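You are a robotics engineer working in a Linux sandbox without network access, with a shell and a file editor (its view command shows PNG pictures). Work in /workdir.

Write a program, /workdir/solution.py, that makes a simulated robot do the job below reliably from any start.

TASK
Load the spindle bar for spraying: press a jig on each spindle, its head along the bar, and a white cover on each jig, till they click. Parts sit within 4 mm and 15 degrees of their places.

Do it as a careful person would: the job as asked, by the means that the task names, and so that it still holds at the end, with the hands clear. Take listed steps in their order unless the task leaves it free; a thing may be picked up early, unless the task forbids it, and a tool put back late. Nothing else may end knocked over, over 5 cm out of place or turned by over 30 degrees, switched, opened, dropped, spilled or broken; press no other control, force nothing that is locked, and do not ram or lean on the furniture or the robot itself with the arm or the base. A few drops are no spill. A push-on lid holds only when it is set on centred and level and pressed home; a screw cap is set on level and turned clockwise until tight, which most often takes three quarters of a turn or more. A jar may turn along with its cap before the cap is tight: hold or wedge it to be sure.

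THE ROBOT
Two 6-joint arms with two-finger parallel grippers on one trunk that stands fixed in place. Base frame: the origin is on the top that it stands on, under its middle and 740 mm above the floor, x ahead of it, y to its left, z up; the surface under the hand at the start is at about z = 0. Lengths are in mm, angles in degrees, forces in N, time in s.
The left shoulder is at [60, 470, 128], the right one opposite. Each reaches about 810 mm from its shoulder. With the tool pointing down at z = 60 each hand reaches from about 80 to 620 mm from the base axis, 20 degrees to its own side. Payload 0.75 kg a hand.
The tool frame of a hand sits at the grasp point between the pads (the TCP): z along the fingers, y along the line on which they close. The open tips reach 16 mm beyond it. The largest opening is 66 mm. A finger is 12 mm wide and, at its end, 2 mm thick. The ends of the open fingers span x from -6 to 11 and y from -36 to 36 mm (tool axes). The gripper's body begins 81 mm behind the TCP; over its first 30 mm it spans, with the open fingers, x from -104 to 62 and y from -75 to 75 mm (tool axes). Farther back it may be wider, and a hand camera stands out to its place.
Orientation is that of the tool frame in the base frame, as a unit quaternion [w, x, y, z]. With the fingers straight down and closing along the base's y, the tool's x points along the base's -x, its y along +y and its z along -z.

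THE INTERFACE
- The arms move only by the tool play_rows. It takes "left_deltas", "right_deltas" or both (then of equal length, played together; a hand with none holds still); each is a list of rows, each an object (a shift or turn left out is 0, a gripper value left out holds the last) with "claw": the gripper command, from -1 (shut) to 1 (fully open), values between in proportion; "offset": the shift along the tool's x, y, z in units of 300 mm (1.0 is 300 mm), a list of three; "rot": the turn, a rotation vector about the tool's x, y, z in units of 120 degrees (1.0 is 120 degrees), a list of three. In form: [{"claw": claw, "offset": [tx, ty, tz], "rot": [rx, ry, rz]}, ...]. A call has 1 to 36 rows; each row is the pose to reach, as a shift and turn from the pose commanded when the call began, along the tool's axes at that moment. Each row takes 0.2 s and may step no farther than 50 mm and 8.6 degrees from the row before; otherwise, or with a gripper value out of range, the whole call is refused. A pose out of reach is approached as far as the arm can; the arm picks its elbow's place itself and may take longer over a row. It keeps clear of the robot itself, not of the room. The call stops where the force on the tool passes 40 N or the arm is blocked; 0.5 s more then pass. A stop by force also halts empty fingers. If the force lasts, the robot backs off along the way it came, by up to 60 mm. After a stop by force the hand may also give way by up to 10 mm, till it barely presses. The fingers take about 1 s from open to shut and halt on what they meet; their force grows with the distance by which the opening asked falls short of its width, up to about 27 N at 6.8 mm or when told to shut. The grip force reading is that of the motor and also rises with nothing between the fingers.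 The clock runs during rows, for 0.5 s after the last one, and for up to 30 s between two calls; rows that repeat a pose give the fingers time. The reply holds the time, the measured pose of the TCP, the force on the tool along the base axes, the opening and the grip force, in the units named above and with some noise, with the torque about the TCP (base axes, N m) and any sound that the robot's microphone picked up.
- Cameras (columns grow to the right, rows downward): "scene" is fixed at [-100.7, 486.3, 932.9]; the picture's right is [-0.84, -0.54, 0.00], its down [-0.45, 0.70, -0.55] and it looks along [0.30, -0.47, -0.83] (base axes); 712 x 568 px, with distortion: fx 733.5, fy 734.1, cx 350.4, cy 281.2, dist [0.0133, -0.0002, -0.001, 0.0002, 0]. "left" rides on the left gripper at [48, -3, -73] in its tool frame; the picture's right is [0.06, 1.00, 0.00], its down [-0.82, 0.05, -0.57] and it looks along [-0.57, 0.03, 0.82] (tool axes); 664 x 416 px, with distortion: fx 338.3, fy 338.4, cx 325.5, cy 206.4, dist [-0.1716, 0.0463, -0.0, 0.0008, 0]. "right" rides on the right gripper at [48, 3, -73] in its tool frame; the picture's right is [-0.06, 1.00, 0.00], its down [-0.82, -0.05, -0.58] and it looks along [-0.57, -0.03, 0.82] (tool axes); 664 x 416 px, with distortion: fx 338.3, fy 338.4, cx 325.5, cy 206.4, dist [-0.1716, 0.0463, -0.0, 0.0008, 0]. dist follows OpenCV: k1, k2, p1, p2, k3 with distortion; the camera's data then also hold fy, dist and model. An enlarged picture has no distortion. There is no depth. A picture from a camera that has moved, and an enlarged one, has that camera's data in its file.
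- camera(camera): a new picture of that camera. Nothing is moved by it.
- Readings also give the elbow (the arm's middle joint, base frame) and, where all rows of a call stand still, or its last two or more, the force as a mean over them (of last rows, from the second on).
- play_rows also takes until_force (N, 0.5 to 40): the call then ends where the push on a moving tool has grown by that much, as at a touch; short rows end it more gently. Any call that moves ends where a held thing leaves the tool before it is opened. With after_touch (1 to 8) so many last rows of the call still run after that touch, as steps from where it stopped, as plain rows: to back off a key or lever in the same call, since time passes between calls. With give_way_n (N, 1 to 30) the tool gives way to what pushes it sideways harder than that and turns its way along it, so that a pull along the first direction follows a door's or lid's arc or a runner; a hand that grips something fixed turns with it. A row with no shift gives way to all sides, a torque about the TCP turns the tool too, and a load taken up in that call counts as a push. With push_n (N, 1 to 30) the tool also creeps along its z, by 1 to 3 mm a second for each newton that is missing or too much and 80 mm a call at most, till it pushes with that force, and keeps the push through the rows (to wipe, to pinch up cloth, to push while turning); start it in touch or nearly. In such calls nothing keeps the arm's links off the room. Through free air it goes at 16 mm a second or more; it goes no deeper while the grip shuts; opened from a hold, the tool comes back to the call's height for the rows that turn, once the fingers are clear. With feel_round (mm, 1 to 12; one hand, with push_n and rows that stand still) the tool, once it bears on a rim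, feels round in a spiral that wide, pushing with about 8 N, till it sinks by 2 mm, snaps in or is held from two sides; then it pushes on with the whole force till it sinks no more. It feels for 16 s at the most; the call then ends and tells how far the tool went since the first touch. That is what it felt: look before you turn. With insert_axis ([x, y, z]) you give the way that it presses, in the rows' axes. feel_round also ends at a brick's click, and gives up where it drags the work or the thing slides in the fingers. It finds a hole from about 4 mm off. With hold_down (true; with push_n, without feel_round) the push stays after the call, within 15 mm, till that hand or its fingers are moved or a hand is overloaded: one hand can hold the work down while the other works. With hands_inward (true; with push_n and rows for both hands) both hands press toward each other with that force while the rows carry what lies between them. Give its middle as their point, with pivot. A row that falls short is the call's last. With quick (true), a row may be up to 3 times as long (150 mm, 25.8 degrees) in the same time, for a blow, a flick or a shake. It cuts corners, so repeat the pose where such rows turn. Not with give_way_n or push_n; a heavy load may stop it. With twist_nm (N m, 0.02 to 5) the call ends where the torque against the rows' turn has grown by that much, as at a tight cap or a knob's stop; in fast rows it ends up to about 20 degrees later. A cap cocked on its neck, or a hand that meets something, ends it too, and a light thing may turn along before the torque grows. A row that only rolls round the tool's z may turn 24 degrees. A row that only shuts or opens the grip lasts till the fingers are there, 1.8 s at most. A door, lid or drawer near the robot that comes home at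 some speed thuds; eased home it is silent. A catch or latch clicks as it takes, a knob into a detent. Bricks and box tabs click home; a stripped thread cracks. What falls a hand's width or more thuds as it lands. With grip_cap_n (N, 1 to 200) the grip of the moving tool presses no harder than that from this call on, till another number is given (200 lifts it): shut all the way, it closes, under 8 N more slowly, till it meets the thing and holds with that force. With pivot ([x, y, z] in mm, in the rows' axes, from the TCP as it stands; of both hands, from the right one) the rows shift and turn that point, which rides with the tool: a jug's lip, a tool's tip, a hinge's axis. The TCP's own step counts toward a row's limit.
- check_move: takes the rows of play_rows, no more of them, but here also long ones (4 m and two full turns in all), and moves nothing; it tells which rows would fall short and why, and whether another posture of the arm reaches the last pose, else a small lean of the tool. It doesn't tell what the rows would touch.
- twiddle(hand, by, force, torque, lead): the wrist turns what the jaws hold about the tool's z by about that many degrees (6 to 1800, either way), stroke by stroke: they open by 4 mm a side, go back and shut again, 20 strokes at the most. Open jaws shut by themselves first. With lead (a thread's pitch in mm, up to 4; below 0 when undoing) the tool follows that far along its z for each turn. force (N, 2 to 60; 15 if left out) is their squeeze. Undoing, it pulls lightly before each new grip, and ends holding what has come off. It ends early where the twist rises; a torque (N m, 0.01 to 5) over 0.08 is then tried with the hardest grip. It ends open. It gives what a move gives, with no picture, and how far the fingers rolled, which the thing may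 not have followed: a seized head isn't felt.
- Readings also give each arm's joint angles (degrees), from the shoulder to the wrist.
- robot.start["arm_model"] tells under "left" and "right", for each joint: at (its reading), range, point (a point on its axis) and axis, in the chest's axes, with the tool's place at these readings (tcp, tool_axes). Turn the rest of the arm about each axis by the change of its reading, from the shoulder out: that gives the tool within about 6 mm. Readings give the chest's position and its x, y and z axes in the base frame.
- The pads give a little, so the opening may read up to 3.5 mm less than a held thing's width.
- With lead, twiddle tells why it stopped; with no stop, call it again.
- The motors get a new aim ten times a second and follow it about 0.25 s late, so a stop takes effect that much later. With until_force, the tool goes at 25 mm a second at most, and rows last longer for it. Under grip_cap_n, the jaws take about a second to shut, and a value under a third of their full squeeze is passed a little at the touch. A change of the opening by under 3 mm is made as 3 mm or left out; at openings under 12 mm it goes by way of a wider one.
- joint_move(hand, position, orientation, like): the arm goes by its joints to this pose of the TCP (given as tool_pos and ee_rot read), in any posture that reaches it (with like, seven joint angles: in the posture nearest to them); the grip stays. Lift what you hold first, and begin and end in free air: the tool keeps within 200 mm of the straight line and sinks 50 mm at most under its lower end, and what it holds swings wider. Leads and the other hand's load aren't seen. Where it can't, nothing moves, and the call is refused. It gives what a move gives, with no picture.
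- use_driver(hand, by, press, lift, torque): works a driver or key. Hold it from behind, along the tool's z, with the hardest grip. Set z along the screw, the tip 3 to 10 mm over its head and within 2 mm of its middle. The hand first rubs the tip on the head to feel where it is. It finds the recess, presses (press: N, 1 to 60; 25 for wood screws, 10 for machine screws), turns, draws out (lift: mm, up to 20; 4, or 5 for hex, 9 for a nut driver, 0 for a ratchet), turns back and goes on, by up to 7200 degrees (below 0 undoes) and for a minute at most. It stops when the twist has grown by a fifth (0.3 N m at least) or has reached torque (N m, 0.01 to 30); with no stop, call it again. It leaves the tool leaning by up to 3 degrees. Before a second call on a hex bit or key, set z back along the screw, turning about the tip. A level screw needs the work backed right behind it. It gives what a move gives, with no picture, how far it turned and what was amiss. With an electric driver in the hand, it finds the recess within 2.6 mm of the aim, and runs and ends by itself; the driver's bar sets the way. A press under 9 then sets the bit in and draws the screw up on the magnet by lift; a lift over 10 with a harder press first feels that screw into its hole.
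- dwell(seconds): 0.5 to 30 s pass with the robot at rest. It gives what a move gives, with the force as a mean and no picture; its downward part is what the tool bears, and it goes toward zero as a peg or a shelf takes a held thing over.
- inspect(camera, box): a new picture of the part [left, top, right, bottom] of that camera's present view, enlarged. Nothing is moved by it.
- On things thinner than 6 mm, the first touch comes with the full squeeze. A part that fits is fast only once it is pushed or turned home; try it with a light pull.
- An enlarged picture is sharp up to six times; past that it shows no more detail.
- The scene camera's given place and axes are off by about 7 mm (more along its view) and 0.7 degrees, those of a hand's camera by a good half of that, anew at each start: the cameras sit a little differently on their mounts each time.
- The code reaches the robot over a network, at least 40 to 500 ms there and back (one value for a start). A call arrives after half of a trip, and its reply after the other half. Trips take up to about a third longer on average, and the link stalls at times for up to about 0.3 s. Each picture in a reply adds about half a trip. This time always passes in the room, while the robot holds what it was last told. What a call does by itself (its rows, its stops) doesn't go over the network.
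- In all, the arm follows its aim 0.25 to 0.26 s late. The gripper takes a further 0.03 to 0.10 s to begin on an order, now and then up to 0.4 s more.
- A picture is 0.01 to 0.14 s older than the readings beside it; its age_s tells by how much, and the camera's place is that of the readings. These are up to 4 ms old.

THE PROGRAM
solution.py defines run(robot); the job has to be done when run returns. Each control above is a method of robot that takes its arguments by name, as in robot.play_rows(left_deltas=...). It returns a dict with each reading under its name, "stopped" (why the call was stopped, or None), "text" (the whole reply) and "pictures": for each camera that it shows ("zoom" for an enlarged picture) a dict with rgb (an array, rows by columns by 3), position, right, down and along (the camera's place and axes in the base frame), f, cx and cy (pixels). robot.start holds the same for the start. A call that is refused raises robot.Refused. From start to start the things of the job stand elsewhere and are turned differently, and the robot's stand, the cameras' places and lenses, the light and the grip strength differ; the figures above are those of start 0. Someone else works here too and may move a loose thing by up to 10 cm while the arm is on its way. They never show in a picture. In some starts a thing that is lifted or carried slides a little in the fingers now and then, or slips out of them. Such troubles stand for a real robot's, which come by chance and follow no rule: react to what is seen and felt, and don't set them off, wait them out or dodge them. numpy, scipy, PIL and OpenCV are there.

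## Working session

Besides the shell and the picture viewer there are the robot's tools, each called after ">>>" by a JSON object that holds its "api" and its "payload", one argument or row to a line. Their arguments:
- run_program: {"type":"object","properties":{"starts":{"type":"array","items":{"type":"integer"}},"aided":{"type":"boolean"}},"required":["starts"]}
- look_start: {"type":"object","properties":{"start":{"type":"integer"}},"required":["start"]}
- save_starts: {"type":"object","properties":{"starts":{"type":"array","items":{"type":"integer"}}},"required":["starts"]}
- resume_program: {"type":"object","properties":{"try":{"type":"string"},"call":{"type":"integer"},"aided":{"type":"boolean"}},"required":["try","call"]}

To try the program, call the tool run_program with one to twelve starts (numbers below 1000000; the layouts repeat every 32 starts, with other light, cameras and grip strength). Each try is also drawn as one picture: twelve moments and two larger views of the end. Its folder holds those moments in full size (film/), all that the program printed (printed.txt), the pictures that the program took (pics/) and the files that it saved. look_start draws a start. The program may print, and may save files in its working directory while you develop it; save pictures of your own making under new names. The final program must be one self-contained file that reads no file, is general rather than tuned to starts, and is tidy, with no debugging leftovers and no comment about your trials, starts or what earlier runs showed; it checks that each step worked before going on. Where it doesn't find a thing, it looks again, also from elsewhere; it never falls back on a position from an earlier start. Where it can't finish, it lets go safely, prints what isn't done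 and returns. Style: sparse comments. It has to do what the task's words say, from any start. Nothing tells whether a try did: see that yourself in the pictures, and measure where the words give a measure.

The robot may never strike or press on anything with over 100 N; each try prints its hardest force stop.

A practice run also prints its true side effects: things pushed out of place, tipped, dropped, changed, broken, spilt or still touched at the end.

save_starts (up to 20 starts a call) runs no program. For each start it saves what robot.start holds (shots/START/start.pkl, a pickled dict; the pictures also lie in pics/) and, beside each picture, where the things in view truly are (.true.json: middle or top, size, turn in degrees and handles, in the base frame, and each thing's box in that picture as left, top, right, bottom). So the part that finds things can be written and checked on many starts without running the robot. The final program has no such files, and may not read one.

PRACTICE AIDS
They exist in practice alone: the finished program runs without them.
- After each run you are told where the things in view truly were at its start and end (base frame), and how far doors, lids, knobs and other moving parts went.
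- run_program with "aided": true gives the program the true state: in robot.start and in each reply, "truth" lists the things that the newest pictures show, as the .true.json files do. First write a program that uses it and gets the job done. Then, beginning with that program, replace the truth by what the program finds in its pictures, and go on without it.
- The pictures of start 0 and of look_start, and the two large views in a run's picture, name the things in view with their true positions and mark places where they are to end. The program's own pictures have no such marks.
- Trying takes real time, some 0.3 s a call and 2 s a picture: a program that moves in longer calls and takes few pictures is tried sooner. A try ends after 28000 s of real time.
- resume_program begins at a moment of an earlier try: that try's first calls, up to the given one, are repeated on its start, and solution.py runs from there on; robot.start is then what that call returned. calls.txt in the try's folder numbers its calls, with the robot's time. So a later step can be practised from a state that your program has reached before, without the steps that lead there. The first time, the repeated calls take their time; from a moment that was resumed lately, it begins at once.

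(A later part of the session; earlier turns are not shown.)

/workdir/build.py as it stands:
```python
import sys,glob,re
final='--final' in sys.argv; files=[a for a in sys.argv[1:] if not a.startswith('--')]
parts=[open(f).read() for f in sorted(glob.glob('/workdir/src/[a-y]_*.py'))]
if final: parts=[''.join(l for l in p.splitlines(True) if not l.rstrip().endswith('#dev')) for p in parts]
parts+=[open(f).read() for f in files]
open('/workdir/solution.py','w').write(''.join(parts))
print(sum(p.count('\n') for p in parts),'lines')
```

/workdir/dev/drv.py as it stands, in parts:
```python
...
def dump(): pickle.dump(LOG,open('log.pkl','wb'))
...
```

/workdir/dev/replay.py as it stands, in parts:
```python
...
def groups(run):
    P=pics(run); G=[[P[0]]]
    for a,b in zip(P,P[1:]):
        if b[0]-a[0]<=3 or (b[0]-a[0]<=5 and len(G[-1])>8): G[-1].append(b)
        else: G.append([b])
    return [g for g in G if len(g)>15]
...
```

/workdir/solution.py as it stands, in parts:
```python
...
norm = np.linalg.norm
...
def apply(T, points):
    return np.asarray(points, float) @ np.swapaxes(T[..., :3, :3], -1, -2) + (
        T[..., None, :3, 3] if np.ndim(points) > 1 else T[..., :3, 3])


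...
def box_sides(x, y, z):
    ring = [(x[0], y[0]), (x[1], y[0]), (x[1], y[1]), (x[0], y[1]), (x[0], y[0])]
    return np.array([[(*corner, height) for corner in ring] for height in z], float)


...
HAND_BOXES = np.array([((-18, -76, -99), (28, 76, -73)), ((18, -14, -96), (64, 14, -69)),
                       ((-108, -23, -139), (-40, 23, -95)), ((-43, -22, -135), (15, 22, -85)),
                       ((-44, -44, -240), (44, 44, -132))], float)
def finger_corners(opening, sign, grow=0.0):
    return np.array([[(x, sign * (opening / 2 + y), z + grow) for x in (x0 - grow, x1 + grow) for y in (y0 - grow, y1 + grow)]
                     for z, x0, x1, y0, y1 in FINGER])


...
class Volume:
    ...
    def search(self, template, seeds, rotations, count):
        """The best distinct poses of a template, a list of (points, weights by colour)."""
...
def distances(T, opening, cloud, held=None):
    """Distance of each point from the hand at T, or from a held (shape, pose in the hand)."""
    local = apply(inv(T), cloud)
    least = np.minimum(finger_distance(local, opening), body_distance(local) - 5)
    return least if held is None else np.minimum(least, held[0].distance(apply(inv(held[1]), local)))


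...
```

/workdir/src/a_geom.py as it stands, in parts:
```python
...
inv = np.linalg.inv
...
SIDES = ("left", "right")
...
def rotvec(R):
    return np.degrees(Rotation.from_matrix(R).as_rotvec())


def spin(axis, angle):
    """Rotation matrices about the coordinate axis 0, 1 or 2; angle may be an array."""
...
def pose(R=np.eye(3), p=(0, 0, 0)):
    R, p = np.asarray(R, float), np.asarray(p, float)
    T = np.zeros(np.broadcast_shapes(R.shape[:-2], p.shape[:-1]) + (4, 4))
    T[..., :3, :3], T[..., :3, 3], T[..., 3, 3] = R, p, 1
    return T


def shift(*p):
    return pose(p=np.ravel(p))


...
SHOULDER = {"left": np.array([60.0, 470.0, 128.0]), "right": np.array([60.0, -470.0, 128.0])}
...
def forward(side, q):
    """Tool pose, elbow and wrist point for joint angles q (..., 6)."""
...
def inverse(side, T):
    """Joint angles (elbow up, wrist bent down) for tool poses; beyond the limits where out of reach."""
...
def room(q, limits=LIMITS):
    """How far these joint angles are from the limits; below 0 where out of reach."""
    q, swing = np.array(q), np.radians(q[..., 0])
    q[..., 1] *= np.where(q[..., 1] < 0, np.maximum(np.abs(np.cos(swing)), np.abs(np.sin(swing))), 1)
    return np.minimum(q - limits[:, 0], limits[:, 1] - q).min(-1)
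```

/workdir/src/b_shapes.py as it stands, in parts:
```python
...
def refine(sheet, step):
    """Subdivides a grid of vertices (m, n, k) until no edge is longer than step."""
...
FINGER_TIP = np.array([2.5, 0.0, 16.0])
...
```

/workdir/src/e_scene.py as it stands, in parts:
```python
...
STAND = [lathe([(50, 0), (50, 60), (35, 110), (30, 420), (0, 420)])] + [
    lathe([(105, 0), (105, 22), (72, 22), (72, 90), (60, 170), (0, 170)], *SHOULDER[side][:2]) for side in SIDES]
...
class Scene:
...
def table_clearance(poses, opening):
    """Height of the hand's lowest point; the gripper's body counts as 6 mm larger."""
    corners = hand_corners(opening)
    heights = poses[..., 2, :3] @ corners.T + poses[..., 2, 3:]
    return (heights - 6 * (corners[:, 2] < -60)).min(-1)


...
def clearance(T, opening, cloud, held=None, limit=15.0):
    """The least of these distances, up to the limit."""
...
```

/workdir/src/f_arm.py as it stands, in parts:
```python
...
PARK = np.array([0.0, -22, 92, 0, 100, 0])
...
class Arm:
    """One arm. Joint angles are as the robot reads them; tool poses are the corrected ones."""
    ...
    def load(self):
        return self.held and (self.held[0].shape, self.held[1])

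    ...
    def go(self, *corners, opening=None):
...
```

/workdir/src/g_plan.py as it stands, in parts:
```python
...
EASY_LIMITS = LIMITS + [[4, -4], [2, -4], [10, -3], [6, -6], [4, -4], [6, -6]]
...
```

View /workdir/v/a.jpg

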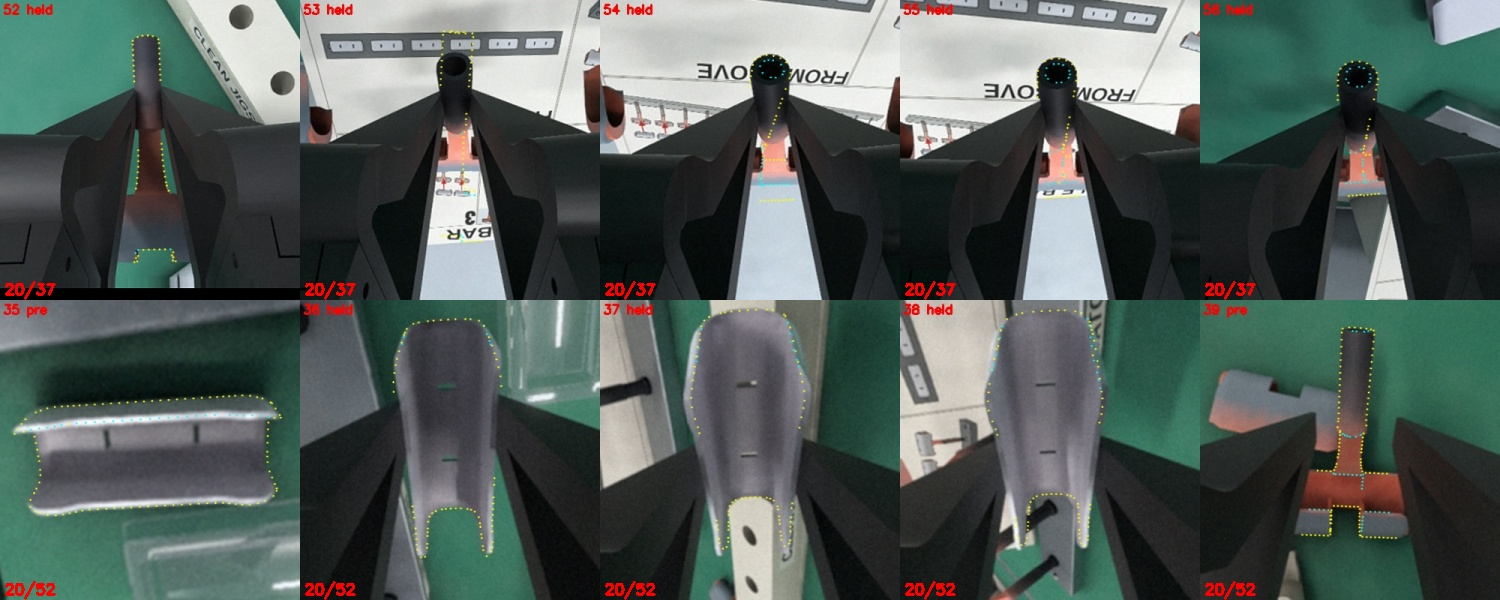

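```bash
cd /workdir && grep -h 'would meet' runs/02*_start*/log.txt | sed -E 's/^(\[[0-9]+\])+//' | cut -c1-420 | head -6; echo; grep -n -A14 'MOVE left cover \[63.6' runs/020_start54/log.txt | cut -c1-260; echo; grep -B5 -A1 'short 50.0' runs/020_start37/log.txt | cut -c1-200; cat src/c_view.py | sed -n 1,75p
```

```text
   short 50.0 0.0 [  2.7  13.5   1.3   5.6 -13.8  -6.9] ['clock: 2676.0', "right hand out of reach, approached as far as the arm can: row 1 (row 1: the arm would meet the robot's body; short by 9.0 mm and 0.0 degrees)", 'hardest press of base, trunk or arm so far: 43 N', 'stops so far: 1']
   short 48.4 0.3 [  2.7  13.1   1.3   5.2 -13.3  -6.4] ['clock: 2679.7', "right hand out of reach, approached as far as the arm can: row 1 (row 1: the arm would meet the robot's body; short by 5.0 mm and 0.0 degrees)", 'hardest press of base, trunk or arm so far: 43 N', 'stops so far: 1']
   short 10.2 0.2 [ 0.  -1.7  0.   1.6  1.6 -1.7] ['clock: 1190.6', "left hand out of reach, approached as far as the arm can: row 5 (row 5: the arm would meet the robot's body; short by 9.0 mm and 0.0 degrees)"]
   short 10.3 0.2 [ 0.1 -1.7 -0.   1.4  1.6 -1.4] ['clock: 1191.6', "left hand out of reach, approached as far as the arm can: row 2 (row 2: the arm would meet the robot's body; short by 3.0 mm and 0.0 degrees)"]
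   short 16.3 0.5 [ 0.7 -2.8  0.5  1.5  2.7 -1. ] ['clock: 1196.4', "left hand out of reach, approached as far as the arm can: row 1 (row 1: the arm would meet the robot's body; short by 3.0 mm and 0.0 degrees)"]
   short 16.8 1.0 [ 0.6 -2.8  0.5  1.7  3.2 -1.3] ['clock: 1197.6', "left hand out of reach, approached as far as the arm can: row 3 (row 3: the arm would meet the robot's body; short by 7.0 mm and 0.0 degrees)"]

204:[74][75]MOVE left cover [63.6 54.7 12.1] (array([200., 160.]), array([ 0. , -0.4,  0.9])) 8.8 tip[0 0 1] a[ 0.3  0.9 -0.3] x[-1.   0.2 -0.1] 44.5 1180.0
205- examine 2 [ 1.1  0.4 -0.8 -0.1  0.2  0.2] [ 0.1  0.7  0.  -0.3 -0.2 -0. ] 0.95
206-[76][77]   short 10.2 0.2 [ 0.  -1.7  0.   1.6  1.6 -1.7] ['clock: 1190.6', "left hand out of reach, approached as far as the arm can: row 5 (row 5: the arm would meet the robot's body; short by 9.0 mm and 0.0 degrees)"]
207-   short 10.3 0.2 [ 0.1 -1.7 -0.   1.4  1.6 -1.4] ['clock: 1191.6', "left hand out of reach, approached as far as the arm can: row 2 (row 2: the arm would meet the robot's body; short by 3.0 mm and 0.0 degrees)"]
208-   short 10.5 0.3 [ 0.  -1.7 -0.1  1.7  1.7 -1.7] ['clock: 1192.6']
209-   short 16.3 0.5 [ 0.7 -2.8  0.5  1.5  2.7 -1. ] ['clock: 1196.4', "left hand out of reach, approached as far as the arm can: row 1 (row 1: the arm would meet the robot's body; short by 3.0 mm and 0.0 degrees)"]
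210-   short 16.8 1.0 [ 0.6 -2.8  0.5  1.7  3.2 -1.3] ['clock: 1197.6', "left hand out of reach, approached as far as the arm can: row 3 (row 3: the arm would meet the robot's body; short by 7.0 mm and 0.0 degrees)"]
211-   short 21.2 1.2 [ 0.7 -3.6  0.5  1.8  4.  -1.2] ['clock: 1198.8', "left hand out of reach, approached as far as the arm can: row 3 (row 3: the arm would meet the robot's body; short by 5.0 mm and 0.0 degrees)"]
212-TROUBLE Trouble the arm fell short
213-   short 43.2 1.1 [ 1.3 -5.4 -2.5  2.   8.7 -1.9] ['clock: 1202.4']
214-   short 14.5 4.0 [-0.6  0.6  0.3 -2.3 -2.9  2.2] ['clock: 1211.5']
215-   short 14.5 2.9 [-0.   2.5 -0.4  0.2 -0.1  2.4] ['clock: 1213.7']
216-   short 15.2 3.9 [-0.1  2.8 -1.1 -2.   0.4  2.1] ['clock: 1216.1']
217-   short 9.8 3.0 [-0.6  0.1  0.  -1.8 -2.4  2.2] ['clock: 1218.9']
218-   short 23.3 2.9 [-0.1  2.6 -0.9 -0.6 -3.   0.2] ['clock: 1224.1']

SURVEY 26 j40.57 j50.75 j30.59 j20.58 j00.66 j10.59 c50.75 c00.66 c[172, -316, 12]0.79 c[89, -71, 12]0.71 c[246, -295, 17]0.71 c[84, -11, 12]0.59
MOVE right cover [ 172.4 -315.6   12.1] (array([ 360., -360.]), array([0. , 0.4, 0.9])) 9.9 tip[0 0 1] a[-0.3 -0.9 -0.3] x[-1.   0.2  0.1] 44.5 2634.6
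 examine 2 [ 0.8 -0.5  0.5  0.4  0.1 -0.1] [ 0.2 -0.8 -0.4 -0.2  0.2 -0.2] 0.93
[104][105] grasp [-0.5 -0.  -0.6 -0.1  0.   0.1] [-0.1  0.4  1.4] opening 33.3 32.5 [ 0.2  0.1 -0.1 -0.2  0.1  0.2] [-0.2 -0.1  3. ]
  leave [-0.3 -0.3  0.9] 2.7
   short 50.0 0.0 [  2.7  13.5   1.3   5.6 -13.8  -6.9] ['clock: 2676.0', "right hand out of reach, approached as far as the arm can: row 1 (row 1: the arm would meet the robot's body; short by 9.0 mm
TROUBLE Trouble the arm fell short

# ---------------------------------------------------------------- pictures and calibration

CANVAS = (800, 480)


def camera_pose(picture):
    axes = np.c_[picture["right"], picture["down"], picture["along"]]
    return pose(Rotation.from_matrix(axes).as_matrix(), picture["position"])


class Model:
    """How an arm and its camera truly stand, against what their readings say."""

    # Spread of the errors: six joints, camera turn, camera shift, base tilt, base shift, lens.
    SPREAD = np.array([0.6] * 3 + [3.0] * 3 + [0.3] * 3 + [3.0] * 3 + [0.2] * 2 + [2.0] * 3 + [0.4, 0.7, 0.7])

    def __init__(self, side, start):
        self.side = side
        picture = start["pictures"][side]
        signs = [-1, 1, 1, -1, 1, -1] if side == "left" else 1
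        q = np.array(start["arm_model"][side]["at"])[[0, 1, 3, 4, 5, 6]] * signs
        self.given_mount = inv(forward(side, q)[0]) @ camera_pose(picture)
        self.given_f = picture["f"]
        K = np.array([[picture["f"], 0, picture["cx"]], [0, picture.get("fy", picture["f"]), picture["cy"]], [0, 0, 1]])
        straight = np.array([[picture["f"], 0, CANVAS[0] / 2], [0, picture["f"], CANVAS[1] / 2], [0, 0, 1]])
        self.maps = cv2.initUndistortRectifyMap(K, np.array(picture.get("dist", np.zeros(5))), None, straight, CANVAS, cv2.CV_32FC1)
        height, width = picture["rgb"].shape[:2]
        self.frame = (self.maps[0] > 2) & (self.maps[0] < width - 3) & (self.maps[1] > 2) & (self.maps[1] < height - 3)
        self.level = np.eye(4)
        self.set_errors(np.zeros(len(self.SPREAD)))

    def set_errors(self, e):
        self.errors, self.offsets = e, e[:6]
        self.mount = pose(rot(e[6:9]), e[9:12]) @ self.given_mount
        foot = SHOULDER[self.side] * [1, 1, 0]
        self.base = self.level @ pose(rot([e[12], e[13], 0]), foot + e[14:17]) @ shift(-foot)
        self.f = self.given_f * (1 + e[17] / 100)
        self.centre = np.array(CANVAS) / 2 + e[18:20]

    def tool(self, q):
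        return self.base @ forward(self.side, q + self.offsets)[0]

    def solve(self, T):
        return inverse(self.side, inv(self.base) @ T) - self.offsets


class View:
    """An undistorted picture of a hand camera."""

    def __init__(self, picture, model, opening):
        self.model, self.opening = model, opening
        self.q = inverse(model.side, camera_pose(picture) @ inv(model.given_mount))
        self.rgb = cv2.remap(picture["rgb"], *model.maps, cv2.INTER_CUBIC, borderMode=cv2.BORDER_REPLICATE)
        self.locate()

    def locate(self):
        self.tool = self.model.tool(self.q)
        self.pose = self.tool @ self.model.mount
        self.eye, self.from_base = self.pose[:3, 3], inv(self.pose)
        free = self.model.frame.astype(np.uint8)
        for sign in (-1, 1):
            sections = finger_corners(self.opening, sign, 0.7)[2:]
            for pair in zip(sections, sections[1:]):
                outline = self.project(apply(self.tool, np.vstack(pair)))
                cv2.fillConvexPoly(free, cv2.convexHull(np.int32(np.rint(outline))), 0)
        self.free = cv2.erode(free, np.ones((3, 3), np.uint8))

    def project(self, points):
        local = apply(self.from_base, points)
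        return self.model.centre + self.model.f * local[..., :2] / np.maximum(local[..., 2:], 5)

    def hide(self, points):
        """Leaves out the part of the picture that these points span."""
        cv2.fillConvexPoly(self.free, cv2.convexHull(np.int32(np.rint(self.project(points)))), 0)
```

```bash
cd /workdir && cat > exp/selfcol.py <<'EOF'

def run(robot):
    scene = Scene(); rng = np.random.default_rng(1); out = []
    arms = [Arm(robot, s, scene) for s in SIDES]
    for a in arms: a.go(PARK)
    stand = np.vstack([refine(s, 5).reshape(-1, 3) for s in STAND]).astype(np.float32)
    for arm in arms:
        n = 0
        while n < 330:
            c = np.array([0, 0]) if n % 2 else SHOULDER[arm.side][:2]
            r, t = rng.uniform(60, 190) + 60 * (n % 2 == 0), rng.uniform(-2, 2)
            p = np.r_[c + r * np.array([np.cos(t), np.sin(t)]), rng.choice([5, 20, 60, 110])]
            T = pose(spin(2, rng.uniform(0, 360)) @ spin(1, 180 + rng.uniform(0, 55)) @ spin(2, rng.uniform(0, 360)), p) @ shift(-FINGER_TIP)
            q = inverse(arm.side, T)
            if p[0] < 0 or room(q, EASY_LIMITS) < 0 or table_clearance(T, 40) < 1: continue
            cl = clearance(T, 40, stand, limit=70.0)
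            if not 0 < cl < 70: continue
            back = inv(forward(arm.side, arm.command)[0]); rows = []
            up = q - [0, 12, 15, 0, 0, 0]
            for k in list(np.linspace(arm.command, up, 5)[1:]) + [q]:
                step = back @ forward(arm.side, k)[0]
                rows.append({"offset": (step[:3, 3] / 300).tolist(), "rot": (rotvec(step[:3, :3]) / 120).tolist()})
            try: text = robot.check_move(**{arm.side + '_deltas': rows})['text']
            except robot.Refused as e: text = 'REFUSED ' + str(e)
            out.append((arm.side, T, q, cl, text)); n += 1
    pickle.dump(out, open('self.pkl', 'wb'))
EOF
python build.py exp/base.py exp/selfcol.py
```

```text
1908 lines
```

>>> {"api": "run_program", "payload": {
  "starts": [3]
}}

```text
start 3: the program ran to its end; ended at 128 s after 666 calls; force stops 0; side effects: none; picture: runs/023_start3/film.png
truly, at the start (base frame, mm): clean jig middle [257.0, 323.0, 8.0], turned 77.0 degrees; clean jig middle [302.0, 439.0, 8.0], turned 35.0 degrees; clean jig middle [138.0, 328.0, 8.0], turned 26.0 degrees; clean jig middle [124.0, 159.0, 8.0], turned 4.0 degrees; clean jig middle [335.0, 173.0, 8.0], turned -16.0 degrees; clean jig middle [187.0, 74.0, 8.0], turned -147.0 degrees; bare cover middle [272.0, -297.0, 12.0], turned 100.0 degrees; bare cover middle [97.0, -31.0, 12.0], turned 104.0 degrees; bare cover middle [192.0, -279.0, 12.0], turned -171.0 degrees; bare cover middle [340.0, -325.0, 12.0], turned 64.0 degrees; bare cover middle [46.0, -137.0, 12.0], turned -61.0 degrees; bare cover middle [202.0, -44.0, 12.0], turned 95.0 degrees; supply blister tray middle [235.0, -170.0, 8.0], turned -90.0 degrees; leaflet middle [566.0, -70.0, 133.0], turned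 -90.0 degrees
truly, at the end (base frame, mm): clean jig middle [257.0, 323.0, 8.0], turned 77.0 degrees; clean jig middle [302.0, 439.0, 8.0], turned 35.0 degrees; clean jig middle [138.0, 328.0, 8.0], turned 26.0 degrees; clean jig middle [124.0, 159.0, 8.0], turned 4.0 degrees; clean jig middle [335.0, 173.0, 8.0], turned -16.0 degrees; clean jig middle [187.0, 74.0, 8.0], turned -147.0 degrees; bare cover middle [272.0, -297.0, 12.0], turned 100.0 degrees; bare cover middle [97.0, -31.0, 12.0], turned 104.0 degrees; bare cover middle [192.0, -279.0, 12.0], turned -171.0 degrees; bare cover middle [340.0, -325.0, 12.0], turned 64.0 degrees; bare cover middle [46.0, -137.0, 12.0], turned -61.0 degrees; bare cover middle [202.0, -44.0, 12.0], turned 95.0 degrees; scrap tray middle [350.0, 750.0, 15.0], turned -90.0 degrees
```

```bash
cd /workdir && cat > /tmp/t2.py <<'EOF'
import pickle,re,collections,numpy as np
D=pickle.load(open('/workdir/runs/023_start3/self.pkl','rb'))
c=collections.Counter(re.sub(r'[\d.]+','N',d[4])[:230] for d in D)
for k,v in c.most_common(6): print(v,repr(k))
EOF
python /tmp/t2.py
```

```text
501 'every row is in reach'
39 'left hand would fall short: row N, N (row N: joint N at its end (N is at the shoulder); short by N mm and N degrees; another posture of the arm reaches the last pose)'
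26 'right hand would fall short: row N, N (row N: joint N at its end (N is at the shoulder); short by N mm and N degrees; another posture of the arm reaches the last pose)'
11 "right hand would fall short: row N (row N: the arm would meet the robot's body; short by N mm and N degrees; no clear posture reaches the last pose from here)"
7 "right hand would fall short: row N (row N: the arm would meet the robot's body; short by N mm and N degrees; no clear posture reaches the last pose from here; it does with the tool turned by [-N, N, -N] degrees about the base axes"
6 'right hand would fall short: row N, N, N (row N: joint N at its end (N is at the shoulder); short by N mm and N degrees; another posture of the arm reaches the last pose)'
```

```bash
cd /workdir && cat > /tmp/t2.py <<'EOF'
import sys; sys.path.insert(0,'/workdir')
import os; os.chdir('/tmp')
from solution import *
import re,collections
D=pickle.load(open('/workdir/runs/023_start3/self.pkl','rb'))
parts=[refine(s,5).reshape(-1,3).astype(np.float32) for s in STAND]
print(collections.Counter(re.search(r'row (\d): joint (\d)',d[4]).groups() for d in D if 'joint' in d[4]))
rows=[]
for side,T,q,cl,text in D:
    if 'joint' in text or text.startswith('REF'): continue
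    bad='meet' in text
    best=None
    for k,c in enumerate(parts):
        d=distances(T,40,c); i=d.argmin()
        if best is None or d[i]<best[0]: best=(d[i],k,c[i],apply(inv(T),c[i]))
    m=re.search(r'row ([\d, ]+) \(.*short by ([\d.]+) mm',text)
    rows.append((best[1]>0,best[0],bad,best[2][2],best[3],m.groups() if m else None))
for base in (False,True):
    print('base' if base else 'stand')
    for lo in range(0,70,7):
        R=[r for r in rows if r[0]==base and lo<=r[1]<lo+7]
        print(lo,len(R),sum(r[2] for r in R),' '.join(f"z{r[3]:.0f}{np.round(r[4]).astype(int).tolist()}".replace(' ','') for r in R if r[2])[:260])
EOF
python /tmp/t2.py
```

```text
Counter({('4', '6'): 68, ('3', '6'): 11, ('5', '6'): 5, ('4', '5'): 3, ('4', '3'): 1})
stand
0 34 2 z55[-21,44,-24] z179[-85,-30,-86]
7 47 4 z30[-4,-34,20] z120[-11,-89,-68] z292[62,-45,-242] z30[-12,-27,22]
14 29 0 
21 28 0 
28 34 0 
35 26 0 
42 22 0 
49 26 0 
56 18 0 
63 19 0 
base
0 12 8 z22[10,-25,20] z114[30,84,-69] z90[-17,-84,-72] z146[-8,84,-71] z95[31,83,-71] z22[-7,18,20] z114[-24,84,-69] z114[-109,-34,-94]
7 18 12 z90[-10,91,-82] z90[-19,90,-73] z90[40,82,-69] z85[-117,-33,-94] z22[13,-16,27] z123[27,-92,-71] z90[16,-94,-78] z22[-9,24,23] z22[15,-20,24] z22[11,20,24] z123[-24,-93,-69] z151[-28,89,-67]
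14 17 7 z90[-18,95,-66] z99[42,95,-100] z109[4,-95,-67] z22[-10,25,31] z22[28,40,3] z90[-35,87,-79] z114[7,-98,-64]
21 31 15 z109[57,-79,-71] z90[-30,107,-90] z90[94,14,-80] z90[14,-101,-67] z104[54,94,-64] z109[58,-85,-65] z22[15,40,32] z95[30,-106,-106] z151[-35,95,-62] z146[-9,-100,-55] z95[43,99,-66] z161[33,101,-61] z99[82,-38,-65] z90[-35,-100,-69] z114[-34,103,-64]
28 26 8 z22[22,-29,44] z90[-50,-96,-68] z156[-10,100,-50] z90[-3,114,-84] z104[-43,97,-68] z90[-4,115,-83] z165[7,-108,-50] z170[-44,-79,-193]
35 32 2 z75[37,-47,33] z75[-32,46,26]
42 28 1 z71[-11,-62,36]
49 43 1 z75[-22,-69,40]
56 42 0 
63 40 0 
```

```bash
cd /workdir && cat > /tmp/t2.py <<'EOF'
import sys; sys.path.insert(0,'/workdir')
import os; os.chdir('/tmp')
from solution import *
D=[d for d in pickle.load(open('/workdir/runs/023_start3/self.pkl','rb')) if 'joint' not in d[4] and not d[4].startswith('REF')]
# hand sample points
pts=[finger_corners(66,s).reshape(-1,3) for s in (-1,1)]+[refine(box_sides(b[:,0],b[:,1],b[:,2]),10).reshape(-1,3) for b in HAND_BOXES]
pts=np.vstack(pts)
for name in ('base','stand'):
    R=[]
    for side,T,q,cl,text in D:
        P=apply(T,pts); db=norm(P[:,:2]-SHOULDER[side][:2],axis=1); ds=norm(P[:,:2],axis=1)
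        if (db.min()<ds.min()+50)==(name=='base'): R.append((db if name=='base' else ds,P[:,2],'meet' in text))
    bad=np.array([r[2] for r in R]); res=[]
    for z0 in range(0,130,10):
        for z1 in list(range(z0,260,10))+[420]:
            d=np.array([np.hypot(r[0],np.maximum(0,np.maximum(z0-r[1],r[1]-z1))).min() for r in R])
            for rad in range(40,150,2):
                res.append((3*np.sum(bad&(d>rad))+np.sum(~bad&(d<=rad)),z0,z1,rad,np.sum(bad&(d>rad)),np.sum(~bad&(d<=rad))))
    print(name,len(R),bad.sum(),[tuple(map(int,r)) for r in sorted(res)[:6]])
EOF
python /tmp/t2.py
```

```text
base 290 54 [(28, 0, 10, 132, 2, 22), (28, 0, 20, 128, 2, 22), (28, 10, 10, 132, 2, 22), (28, 10, 20, 128, 2, 22), (28, 20, 20, 128, 2, 22), (28, 30, 30, 124, 2, 22)]
stand 282 6 [(10, 30, 30, 56, 3, 1), (11, 0, 30, 56, 3, 2), (11, 10, 30, 56, 3, 2), (11, 20, 30, 56, 3, 2), (12, 0, 20, 60, 3, 3), (12, 0, 30, 58, 3, 3)]
```

```bash
cd /workdir && sed -n 414,426p runs/020_start52/calls.txt; ls runs/020_start52/pics | grep -E '^4(1[0-9]|2[0-9])_.*png'; head -c 900 dev/replay.py; ls runs/020_start52/film | head -20
```

```text
414 722.1 s camera
415 725.7 s play_rows
416 726.7 s play_rows
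417 727.8 s joint_move
418 729.8 s play_rows
419 733.3 s play_rows
420 734.3 s play_rows
421 734.4 s camera
422 736.9 s play_rows
423 737.0 s camera
424 739.1 s play_rows
425 740.2 s play_rows
426 741.2 s play_rows
410_left.png
412_left.png
415_left.png
417_right.png
419_right.png
421_right.png
423_right.png
426_right.png
429_right.png
exec(open('/workdir/dev/load.py').read())
from PIL import Image
def pics(run):
    out=[]
    for f in glob.glob(f'/workdir/runs/{run}/pics/*.json'):
        n,side=os.path.basename(f)[:-5].split('_')[:2]
        if side in SIDES and int(n): out.append((int(n),side,f))
    return sorted(out)
def loadpic(f):
    p=json.load(open(f)); p['rgb']=np.array(Image.open(f[:-5]+'.png').convert('RGB')); return p
def groups(run):
    P=pics(run); G=[[P[0]]]
    for a,b in zip(P,P[1:]):
        if b[0]-a[0]<=3 or (b[0]-a[0]<=5 and len(G[-1])>8): G[-1].append(b)
        else: G.append([b])
    return [g for g in G if len(g)>15]
def surveys(run):
    P=pics(run); out=[]; k=1
    while k<len(P):
        if P[k][1]=='right' and P[k-1][1]=='left' and k>=11 and all(p[1]=='left' for p in P[k-11:k]) and all(p[1]=='right' for p in P[k:k+11]) and P[k+10][0]-P[k-11][0]<75:
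            out.append([p for p in P[m00_0s.png
01_50s.png
02_130s.png
03_212s.png
04_367s.png
05_579s.png
06_922s.png
07_1139s.png
08_1403s.png
09_1732s.png
10_2143s.png
11_2597s.png
```

```bash
cd /workdir && wc -l src/*.py && cat src/a_geom.py src/b_shapes.py && cat build.py && cat exp/base.py
```

```text
  143 src/a_geom.py
  161 src/b_shapes.py
  150 src/c_view.py
  281 src/d_fit.py
  210 src/e_scene.py
  248 src/f_arm.py
  294 src/g_plan.py
  358 src/h_job.py
 1845 total
"""Loads the spindle bar: six jigs onto the spindles, then six covers onto the jigs.

Lengths are in mm, angles in degrees, poses are 4x4 matrices in the base frame.
"""
import contextlib
import functools
import itertools

import cv2
import numpy as np
from scipy import ndimage
from scipy.spatial import cKDTree
from scipy.spatial.transform import Rotation

inv = np.linalg.inv
norm = np.linalg.norm
UP = np.array([0.0, 0.0, 1.0])
SIDES = ("left", "right")


# ---------------------------------------------------------------- geometry

def rot(vector):
    return cv2.Rodrigues(np.radians(np.asarray(vector, float)))[0]


def rotvec(R):
    return np.degrees(Rotation.from_matrix(R).as_rotvec())


def spin(axis, angle):
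    """Rotation matrices about the coordinate axis 0, 1 or 2; angle may be an array."""
    angle = np.radians(np.asarray(angle, float))
    i, j = (axis + 1) % 3, (axis + 2) % 3
    R = np.zeros(angle.shape + (3, 3))
    R[..., axis, axis] = 1
    R[..., i, i] = R[..., j, j] = np.cos(angle)
    R[..., j, i] = np.sin(angle)
    R[..., i, j] = -R[..., j, i]
    return R


def pose(R=np.eye(3), p=(0, 0, 0)):
    R, p = np.asarray(R, float), np.asarray(p, float)
    T = np.zeros(np.broadcast_shapes(R.shape[:-2], p.shape[:-1]) + (4, 4))
    T[..., :3, :3], T[..., :3, 3], T[..., 3, 3] = R, p, 1
    return T


def shift(*p):
    return pose(p=np.ravel(p))


def raised(T, by):
    return shift(0, 0, by) @ T


def apply(T, points):
    return np.asarray(points, float) @ np.swapaxes(T[..., :3, :3], -1, -2) + (
        T[..., None, :3, 3] if np.ndim(points) > 1 else T[..., :3, 3])


def unit(v):
    v = np.asarray(v, float)
    return v / np.maximum(norm(v, axis=-1, keepdims=True), 1e-12)


def angle_between(a, b):
    return np.degrees(np.arccos(np.clip(np.sum(unit(a) * unit(b), -1), -1, 1)))


def gap(A, B):
    """Distance and angle between two poses."""
    cos = (np.sum(A[..., :3, :3] * B[..., :3, :3], (-1, -2)) - 1) / 2
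    return norm(A[..., :3, 3] - B[..., :3, 3], axis=-1), np.degrees(np.arccos(np.clip(cos, -1, 1)))


def blend(A, B, fractions):
    t = np.asarray(fractions, float)[:, None]
    turn = Rotation.from_rotvec(t * np.radians(rotvec(A[:3, :3].T @ B[:3, :3]))).as_matrix()
    return pose(A[:3, :3] @ turn, A[:3, 3] + t * (B[:3, 3] - A[:3, 3]))


def grid(*axes):
    return np.stack(np.meshgrid(*axes, indexing="ij"), -1).reshape(-1, len(axes)).astype(float)


def cheapest(costs, extra, patience):
    """The index with the least sum of costs and extra(*index), which is slow and never negative."""
    best, least = None, np.inf
    for flat in np.argsort(costs, axis=None)[:patience]:
        index = np.unravel_index(flat, costs.shape)
        if costs[index] >= least - 0.2:
            break
        total = costs[index] + extra(*index)
        if total < least:
            best, least = index, total
    return best, least


# ---------------------------------------------------------------- kinematics

SHOULDER = {"left": np.array([60.0, 470.0, 128.0]), "right": np.array([60.0, -470.0, 128.0])}
UPPER_ARM, UPPER_BEND, FOREARM, HAND = 305.85, 11.227, 300.0, 199.744
# The upper arm may not lean far back: a wall and a shelf stand close to the bench.
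LIMITS = np.array([[-150, 150], [-26, 66], [20, 165], [-160, 160], [14, 120], [-166, 166]], float)
WRIST_TO_TOOL = np.array([[0.0, 0, 1], [0, 1, 0], [-1, 0, 0]])


def forward(side, q):
    """Tool pose, elbow and wrist point for joint angles q (..., 6)."""
    q = np.asarray(q, float)
    swing = spin(2, q[..., 0])
    elbow = SHOULDER[side] + UPPER_ARM * (swing @ spin(1, q[..., 1] + UPPER_BEND))[..., 2]
    R = swing @ spin(1, q[..., 1] + q[..., 2] - 90)
    wrist = elbow + FOREARM * R[..., 0]
    R = R @ spin(0, q[..., 3]) @ spin(1, q[..., 4]) @ spin(0, q[..., 5])
    return pose(R @ WRIST_TO_TOOL, wrist + HAND * R[..., 0]), elbow, wrist


def inverse(side, T):
    """Joint angles (elbow up, wrist bent down) for tool poses; beyond the limits where out of reach."""
    w = T[..., :3, 3] - HAND * T[..., :3, 2] - SHOULDER[side]
    d = np.clip(norm(w, axis=-1), 50, UPPER_ARM + FOREARM - 0.01)
    lift = np.degrees(np.arccos((UPPER_ARM ** 2 + d * d - FOREARM ** 2) / (2 * UPPER_ARM * d)))
    knee = np.degrees(np.arccos((UPPER_ARM ** 2 + FOREARM ** 2 - d * d) / (2 * UPPER_ARM * FOREARM)))
    q1 = np.degrees(np.arctan2(w[..., 1], w[..., 0]))
    q2 = np.degrees(np.arctan2(np.hypot(w[..., 0], w[..., 1]), w[..., 2])) - lift - UPPER_BEND
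    q3 = 180 - knee + UPPER_BEND
    M = np.swapaxes(spin(2, q1) @ spin(1, q2 + q3 - 90), -1, -2) @ T[..., :3, :3] @ WRIST_TO_TOOL.T
    q4 = np.degrees(np.arctan2(M[..., 1, 0], -M[..., 2, 0]))
    q5 = np.degrees(np.arccos(np.clip(M[..., 0, 0], -1, 1)))
    q6 = np.degrees(np.arctan2(M[..., 0, 1], M[..., 0, 2]))
    return np.stack([q1, q2, q3, q4, q5, q6], -1)


def room(q, limits=LIMITS):
    """How far these joint angles are from the limits; below 0 where out of reach."""
    q, swing = np.array(q), np.radians(q[..., 0])
    q[..., 1] *= np.where(q[..., 1] < 0, np.maximum(np.abs(np.cos(swing)), np.abs(np.sin(swing))), 1)
    return np.minimum(q - limits[:, 0], limits[:, 1] - q).min(-1)



# ---------------------------------------------------------------- shapes

def refine(sheet, step):
    """Subdivides a grid of vertices (m, n, k) until no edge is longer than step."""
    for _ in range(2):
        counts = np.ceil(norm(np.diff(sheet[..., :3], axis=0), axis=-1).max(1) / step).clip(1).astype(int)
        strips = [np.linspace(a, b, n, endpoint=False) for a, b, n in zip(sheet, sheet[1:], counts)]
        sheet = np.concatenate(strips + [sheet[-1:]]).swapaxes(0, 1)
    return sheet


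def thin_out(points, cell):
    """Indices of one point per cell."""
    key = np.floor(points / cell).astype(np.int64) @ [1 << 40, 1 << 20, 1]
    return np.unique(key, return_index=True)[1]


def lathe(profile, x=0.0, y=0.0, segments=16):
    a = np.linspace(0, 2 * np.pi, segments + 1)
    return np.array([np.c_[x + r * np.cos(a), y + r * np.sin(a), np.full(len(a), z)] for r, z in profile])


def plate(x, y, z):
    return grid(x, y, [z]).reshape(2, 2, 3)


def box_sides(x, y, z):
    ring = [(x[0], y[0]), (x[1], y[0]), (x[1], y[1]), (x[0], y[1]), (x[0], y[0])]
    return np.array([[(*corner, height) for corner in ring] for height in z], float)


def arch(x, half, top, rise, feet, power=2.4):
    """U-shaped section at x, from the foot at -y over the top to the foot at +y."""
    a = np.linspace(np.pi, 0, 13)
    y = half * np.sign(np.cos(a)) * np.abs(np.cos(a)) ** (2 / power)
    z = top - rise + rise * np.abs(np.sin(a)) ** (2 / power)
    return np.c_[np.full(15, x), np.r_[-half, y, half], np.r_[feet[0], z, feet[1]]]


class Shape:
    """A body made of sheets: its possible outline edges, surface points and distance field."""

    def __init__(self, outlined, plain=(), step=2.5, field=True):
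        edges = [self.edges_of(refine(sheet, step)) for sheet in outlined]
        self.edge_at, self.edge_along, self.side_a, self.side_b = np.concatenate(edges, 1)
        fine = np.vstack([refine(s, step * 0.28).reshape(-1, 3) for s in [*outlined, *plain]])
        self.points = fine[thin_out(fine, step)]
        self.low, self.high = fine.min(0), fine.max(0)
        self.centre = (self.low + self.high) / 2
        self.radius = norm(self.points - self.centre, axis=1).max()
        self.field = None
        if field:
            self.corner = self.low - 16
            empty = np.ones(np.ceil(self.high - self.low + 33).astype(int), bool)
            empty[tuple(np.rint(fine - self.corner).astype(int).T)] = False
            self.field = ndimage.distance_transform_edt(empty).astype(np.float32)

    @staticmethod
    def edges_of(sheet):
        found = []
        for s in (sheet, sheet.swapaxes(0, 1)):
            at, along = (s[:, 1:] + s[:, :-1]) / 2, np.diff(s, axis=1)
            across = np.diff(at, axis=0)
            if np.allclose(s[0], s[-1]):
                sides = across, -np.roll(across, 1, 0)
                at, along = at[:-1], along[:-1]
            else:
                sides = np.concatenate([across, -across[-1:]]), np.concatenate([across[:1], -across])
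            found.append(np.reshape([at, along, *sides], (4, -1, 3)))
        return np.concatenate(found, 1)

    def distance(self, points):
        """Distance from the surface, good up to 16 mm."""
        index = np.rint(points - self.corner).astype(np.int32)
        return self.field[tuple(np.clip(index[..., k], 0, self.field.shape[k] - 1) for k in range(3))]

    def displacement(self, A, B):
        """How far apart two poses put any of its points."""
        return norm(apply(A, self.points) - apply(B, self.points), axis=1).max()

    def hides(self, points, directions):
        """Whether rays from these points run into the body."""
        steps = np.arange(0, 1.4 * self.radius, 1.1, dtype=np.float32)[:, None, None]
        return (self.distance(points.astype(np.float32) + steps * directions.astype(np.float32)) < 0.5).any(0)


def jig_shape():
    """Origin at the socket's mouth, z up the stem, x along the head, the long wall at +y."""
    socket = lathe([(3.8, 0), (6, 0), (6, 36), (6.3, 36.6), (6.3, 39.6), (3.5, 41.6)])
    neck = np.array([box_sides((-w, w), y, [z])[0] for z, w, y in
                     [(41, 5, (-2.6, 3.2)), (55, 5.3, (2.7, 6.8)), (64, 6.3, (5.9, 9.1)), (68, 7.6, (7.2, 9.7))]])
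    sections = [(8, 100, 78, 68), (26, 100, 78, 68), (30, 99.6, 79, 69.5), (33, 96.5, 80, 70)]
    heads = [np.array([arch(sign * x, 9.8, top, top - 90, feet) for x, top, *feet in sections]) for sign in (-1, 1)]
    bridge = grid([-8, 8], [9.8], [68, 91]).reshape(2, 2, 3)
    ribs = [grid([x], [-8.5, 8.5], [79, 85]).reshape(2, 2, 3) for x in (-9, 9)]
    return Shape([socket, neck, *heads, bridge], ribs)


def cover_shape():
    """Origin in the middle, x along the cover, z toward its crown."""
    half = [(19.5, 12.1, 15.5, -13), (26.5, 12.1, 15.5, -15.8), (29, 12.1, 15.5, -15.8),
            (33.1, 11.1, 15.2, -15.4), (35.1, 10.5, 12.5, -13.4), (36.1, 9.9, 10.8, -11.1)]
    sections = [(-x, *rest) for x, *rest in half[::-1]] + half
    return Shape([np.array([arch(x, w, top, top - 3.3, (foot, foot), 3.0) for x, w, top, foot in sections])])


JIG, COVER = jig_shape(), cover_shape()
JIG.name, COVER.name = "jig", "cover"

# The bar, rack and tray have x along their length and the origin on the table.
PINS = 90.0 * (np.arange(6) - 2.5)
BAR_TOP, SEAT_HEIGHT, PIN_TOP = 16.0, 36.0, 68.0
COVER_HEIGHT = 88.0     # of a seated cover's middle over its jig's origin
PIN = [(6.5, 16), (6.5, 19), (5, 19), (5, SEAT_HEIGHT), (3.1, SEAT_HEIGHT), (3.1, 64), (1.5, PIN_TOP)]
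BAR = Shape([plate((-275, 275), (-25, 25), BAR_TOP)] + [lathe(PIN, x) for x in PINS],
            [box_sides((-275, 275), (-25, 25), (0, BAR_TOP))], step=3.5, field=False)
SPINDLE = Shape([lathe(PIN)], field=False)
HOLES = 44.0 * (np.arange(6) - 2.5)
RACK = Shape([plate((-135, 135), (-20, 20), 30)],
             [box_sides((-135, 135), (-20, 20), (0, 30)), plate((-152, 152), (-20, 20), 5)], step=3.5, field=False)
TRAY = Shape([plate((-88.5, 88.5), (-66.5, 66.5), 15)],
             [box_sides((-88.5, 88.5), (-66.5, 66.5), (0, 15))], step=4, field=False)
# The leaflet is a tent; its origin is the middle of its front foot, and it faces +y.
LEAFLET = Shape([np.array([[(x, 0, 0), (x, -96, 265)] for x in (-210, 210)], float)],
                [np.array([[(x, -193, 0), (x, -96, 265)] for x in (-210, 210)], float)], step=7, field=False)

# Sections of a finger in tool axes: z, x from and to, y from and to (outward from the pad).
FINGER = np.array([(-73, -21, 21, 5, 26), (-58, -21, 21, 5, 26), (-50, -28, 28, 4.5, 26), (-42, -27, 27, 4, 24.5),
                   (-35, -24, 21.5, 3.4, 22), (-20, -17.5, 16.5, 2.3, 17), (0, -10, 12.5, 1, 9), (16, -3.5, 8.5, 0, 2)])
FINGER_TIP = np.array([2.5, 0.0, 16.0])
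HAND_BOXES = np.array([((-18, -76, -99), (28, 76, -73)), ((18, -14, -96), (64, 14, -69)),
                       ((-108, -23, -139), (-40, 23, -95)), ((-43, -22, -135), (15, 22, -85)),
                       ((-44, -44, -240), (44, 44, -132))], float)


def finger_corners(opening, sign, grow=0.0):
    return np.array([[(x, sign * (opening / 2 + y), z + grow) for x in (x0 - grow, x1 + grow) for y in (y0 - grow, y1 + grow)]
                     for z, x0, x1, y0, y1 in FINGER])


def hand_corners(opening):
    boxes = [grid(*box.T) for box in HAND_BOXES]
    return np.vstack([finger_corners(opening, sign).reshape(-1, 3) for sign in (-1, 1)] + boxes)


def box_distance(outside):
    """Signed distance from the overshoots along three axes."""
    return np.sqrt(sum(np.maximum(d, 0) ** 2 for d in outside)) + np.minimum(np.maximum.reduce(outside), 0)


def finger_distance(points, opening):
    x, y, z = points[..., 0], np.abs(points[..., 1]) - opening / 2, points[..., 2]
    x0, x1, y0, y1 = (np.interp(z, FINGER[:, 0], FINGER[:, k]) for k in range(1, 5))
    return box_distance([0.93 * np.maximum(x0 - x, x - x1), np.maximum(y0 - y, 0.93 * (y - y1)), np.maximum(z - 16, -73 - z)])


def body_distance(points):
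    return np.minimum.reduce([box_distance([np.maximum(low[k] - points[..., k], points[..., k] - high[k]) for k in range(3)])
                              for low, high in HAND_BOXES])

import sys,glob,re
final='--final' in sys.argv; files=[a for a in sys.argv[1:] if not a.startswith('--')]
parts=[open(f).read() for f in sorted(glob.glob('/workdir/src/[a-y]_*.py'))]
if final: parts=[''.join(l for l in p.splitlines(True) if not l.rstrip().endswith('#dev')) for p in parts]
parts+=[open(f).read() for f in files]
open('/workdir/solution.py','w').write(''.join(parts))
print(sum(p.count('\n') for p in parts),'lines')

import pickle,glob,time
np.set_printoptions(precision=1,suppress=True,linewidth=200)
OUT=open('log.txt','w')
def log(*a): print(*a,file=OUT,flush=True)
def cached_job(robot):
    job=Job(robot); scene=job.scene
    c=min((pickle.load(open(f,'rb')) for f in glob.glob('/workdir/cache/*.pkl')),key=lambda c:norm(np.array(c['key'])-robot.start['left_tool_pos']))
    scene.bar,scene.rack,scene.tray,scene.leaflet=c['fix']; scene.parts=[Part(JIG if j else COVER,T,sc) for (j,T),sc in zip(c['parts'],c['scores'])]
    for p in scene.parts: p.lay()
    for a in job.arms:
        a.model.level=c['level']; a.model.set_errors(c['errors'][a.side]); a.go(PARK)
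    return job
def gname(T): return f"tip{np.round(apply(T,FINGER_TIP)).astype(int)} a{np.round(T[:3,2],1)} x{np.round(T[:3,0],1)}"
SHOTS=[]; DATA=[]
def shot(view,items,rad=None,tag=''):
    shape,T=items[0]; size=400
    c=view.project(apply(T,shape.centre) if rad is None else T[:3,3]); d=norm(view.eye-apply(T,shape.centre)); r=(rad or shape.radius*1.2)*view.model.f/d; k=size/(2*r)
    M=np.array([[k,0,size/2-k*c[0]],[0,k,size/2-k*c[1]]])
    im=cv2.warpAffine(np.ascontiguousarray(view.rgb[...,::-1]),M,(size,size),flags=cv2.INTER_CUBIC)
    for sh,TT in items:
        at,n,al,outer=outline(sh,TT,view,400)
        for p,o in zip(view.project(at)@M[:,:2].T+M[:,2],outer): cv2.circle(im,(int(p[0]*16),int(p[1]*16)),10,(0,255,255) if o else (255,255,0),-1,cv2.LINE_AA,4)
    addshot(im,tag); OUT.write(f'[{len(SHOTS)-1}]')
def addshot(im,tag):
    cv2.putText(im,f'{len(SHOTS)} {tag}',(4,18),0,.55,(0,0,255),2); SHOTS.append(im)
    cv2.imwrite(f'shot{len(SHOTS)-1:03d}.jpg',im); SHOTS[-1]=None
def scenezoom(robot,X,rad=70,tag=''):
    p=robot.start['pictures']['scene']; l=apply(inv(camera_pose(p)),X); u=p['cx']+p['f']*l[0]/l[2]; v=p['cy']+p['f']*l[1]/l[2]; r=rad*p['f']/l[2]
    z=robot.inspect(camera='scene',box=[int(max(0,u-r)),int(max(0,v-r)),int(u+r),int(v+r)])['pictures']['zoom']['rgb']
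    addshot(cv2.resize(np.ascontiguousarray(z[...,::-1]),(400,400),interpolation=cv2.INTER_AREA),tag)
def diff(A,B):
    D=inv(A)@B; return np.r_[D[:3,3],rotvec(D[:3,:3])]
def extra(a):
    return [l for l in a.reply['text'].split('\n') if not l.startswith(('left_','right_','chest','left joints','right joints'))]

def state(arm,goal,tag): log('  ',tag,diff(goal,arm.tool@arm.held[1]),'F',arm.force)
```

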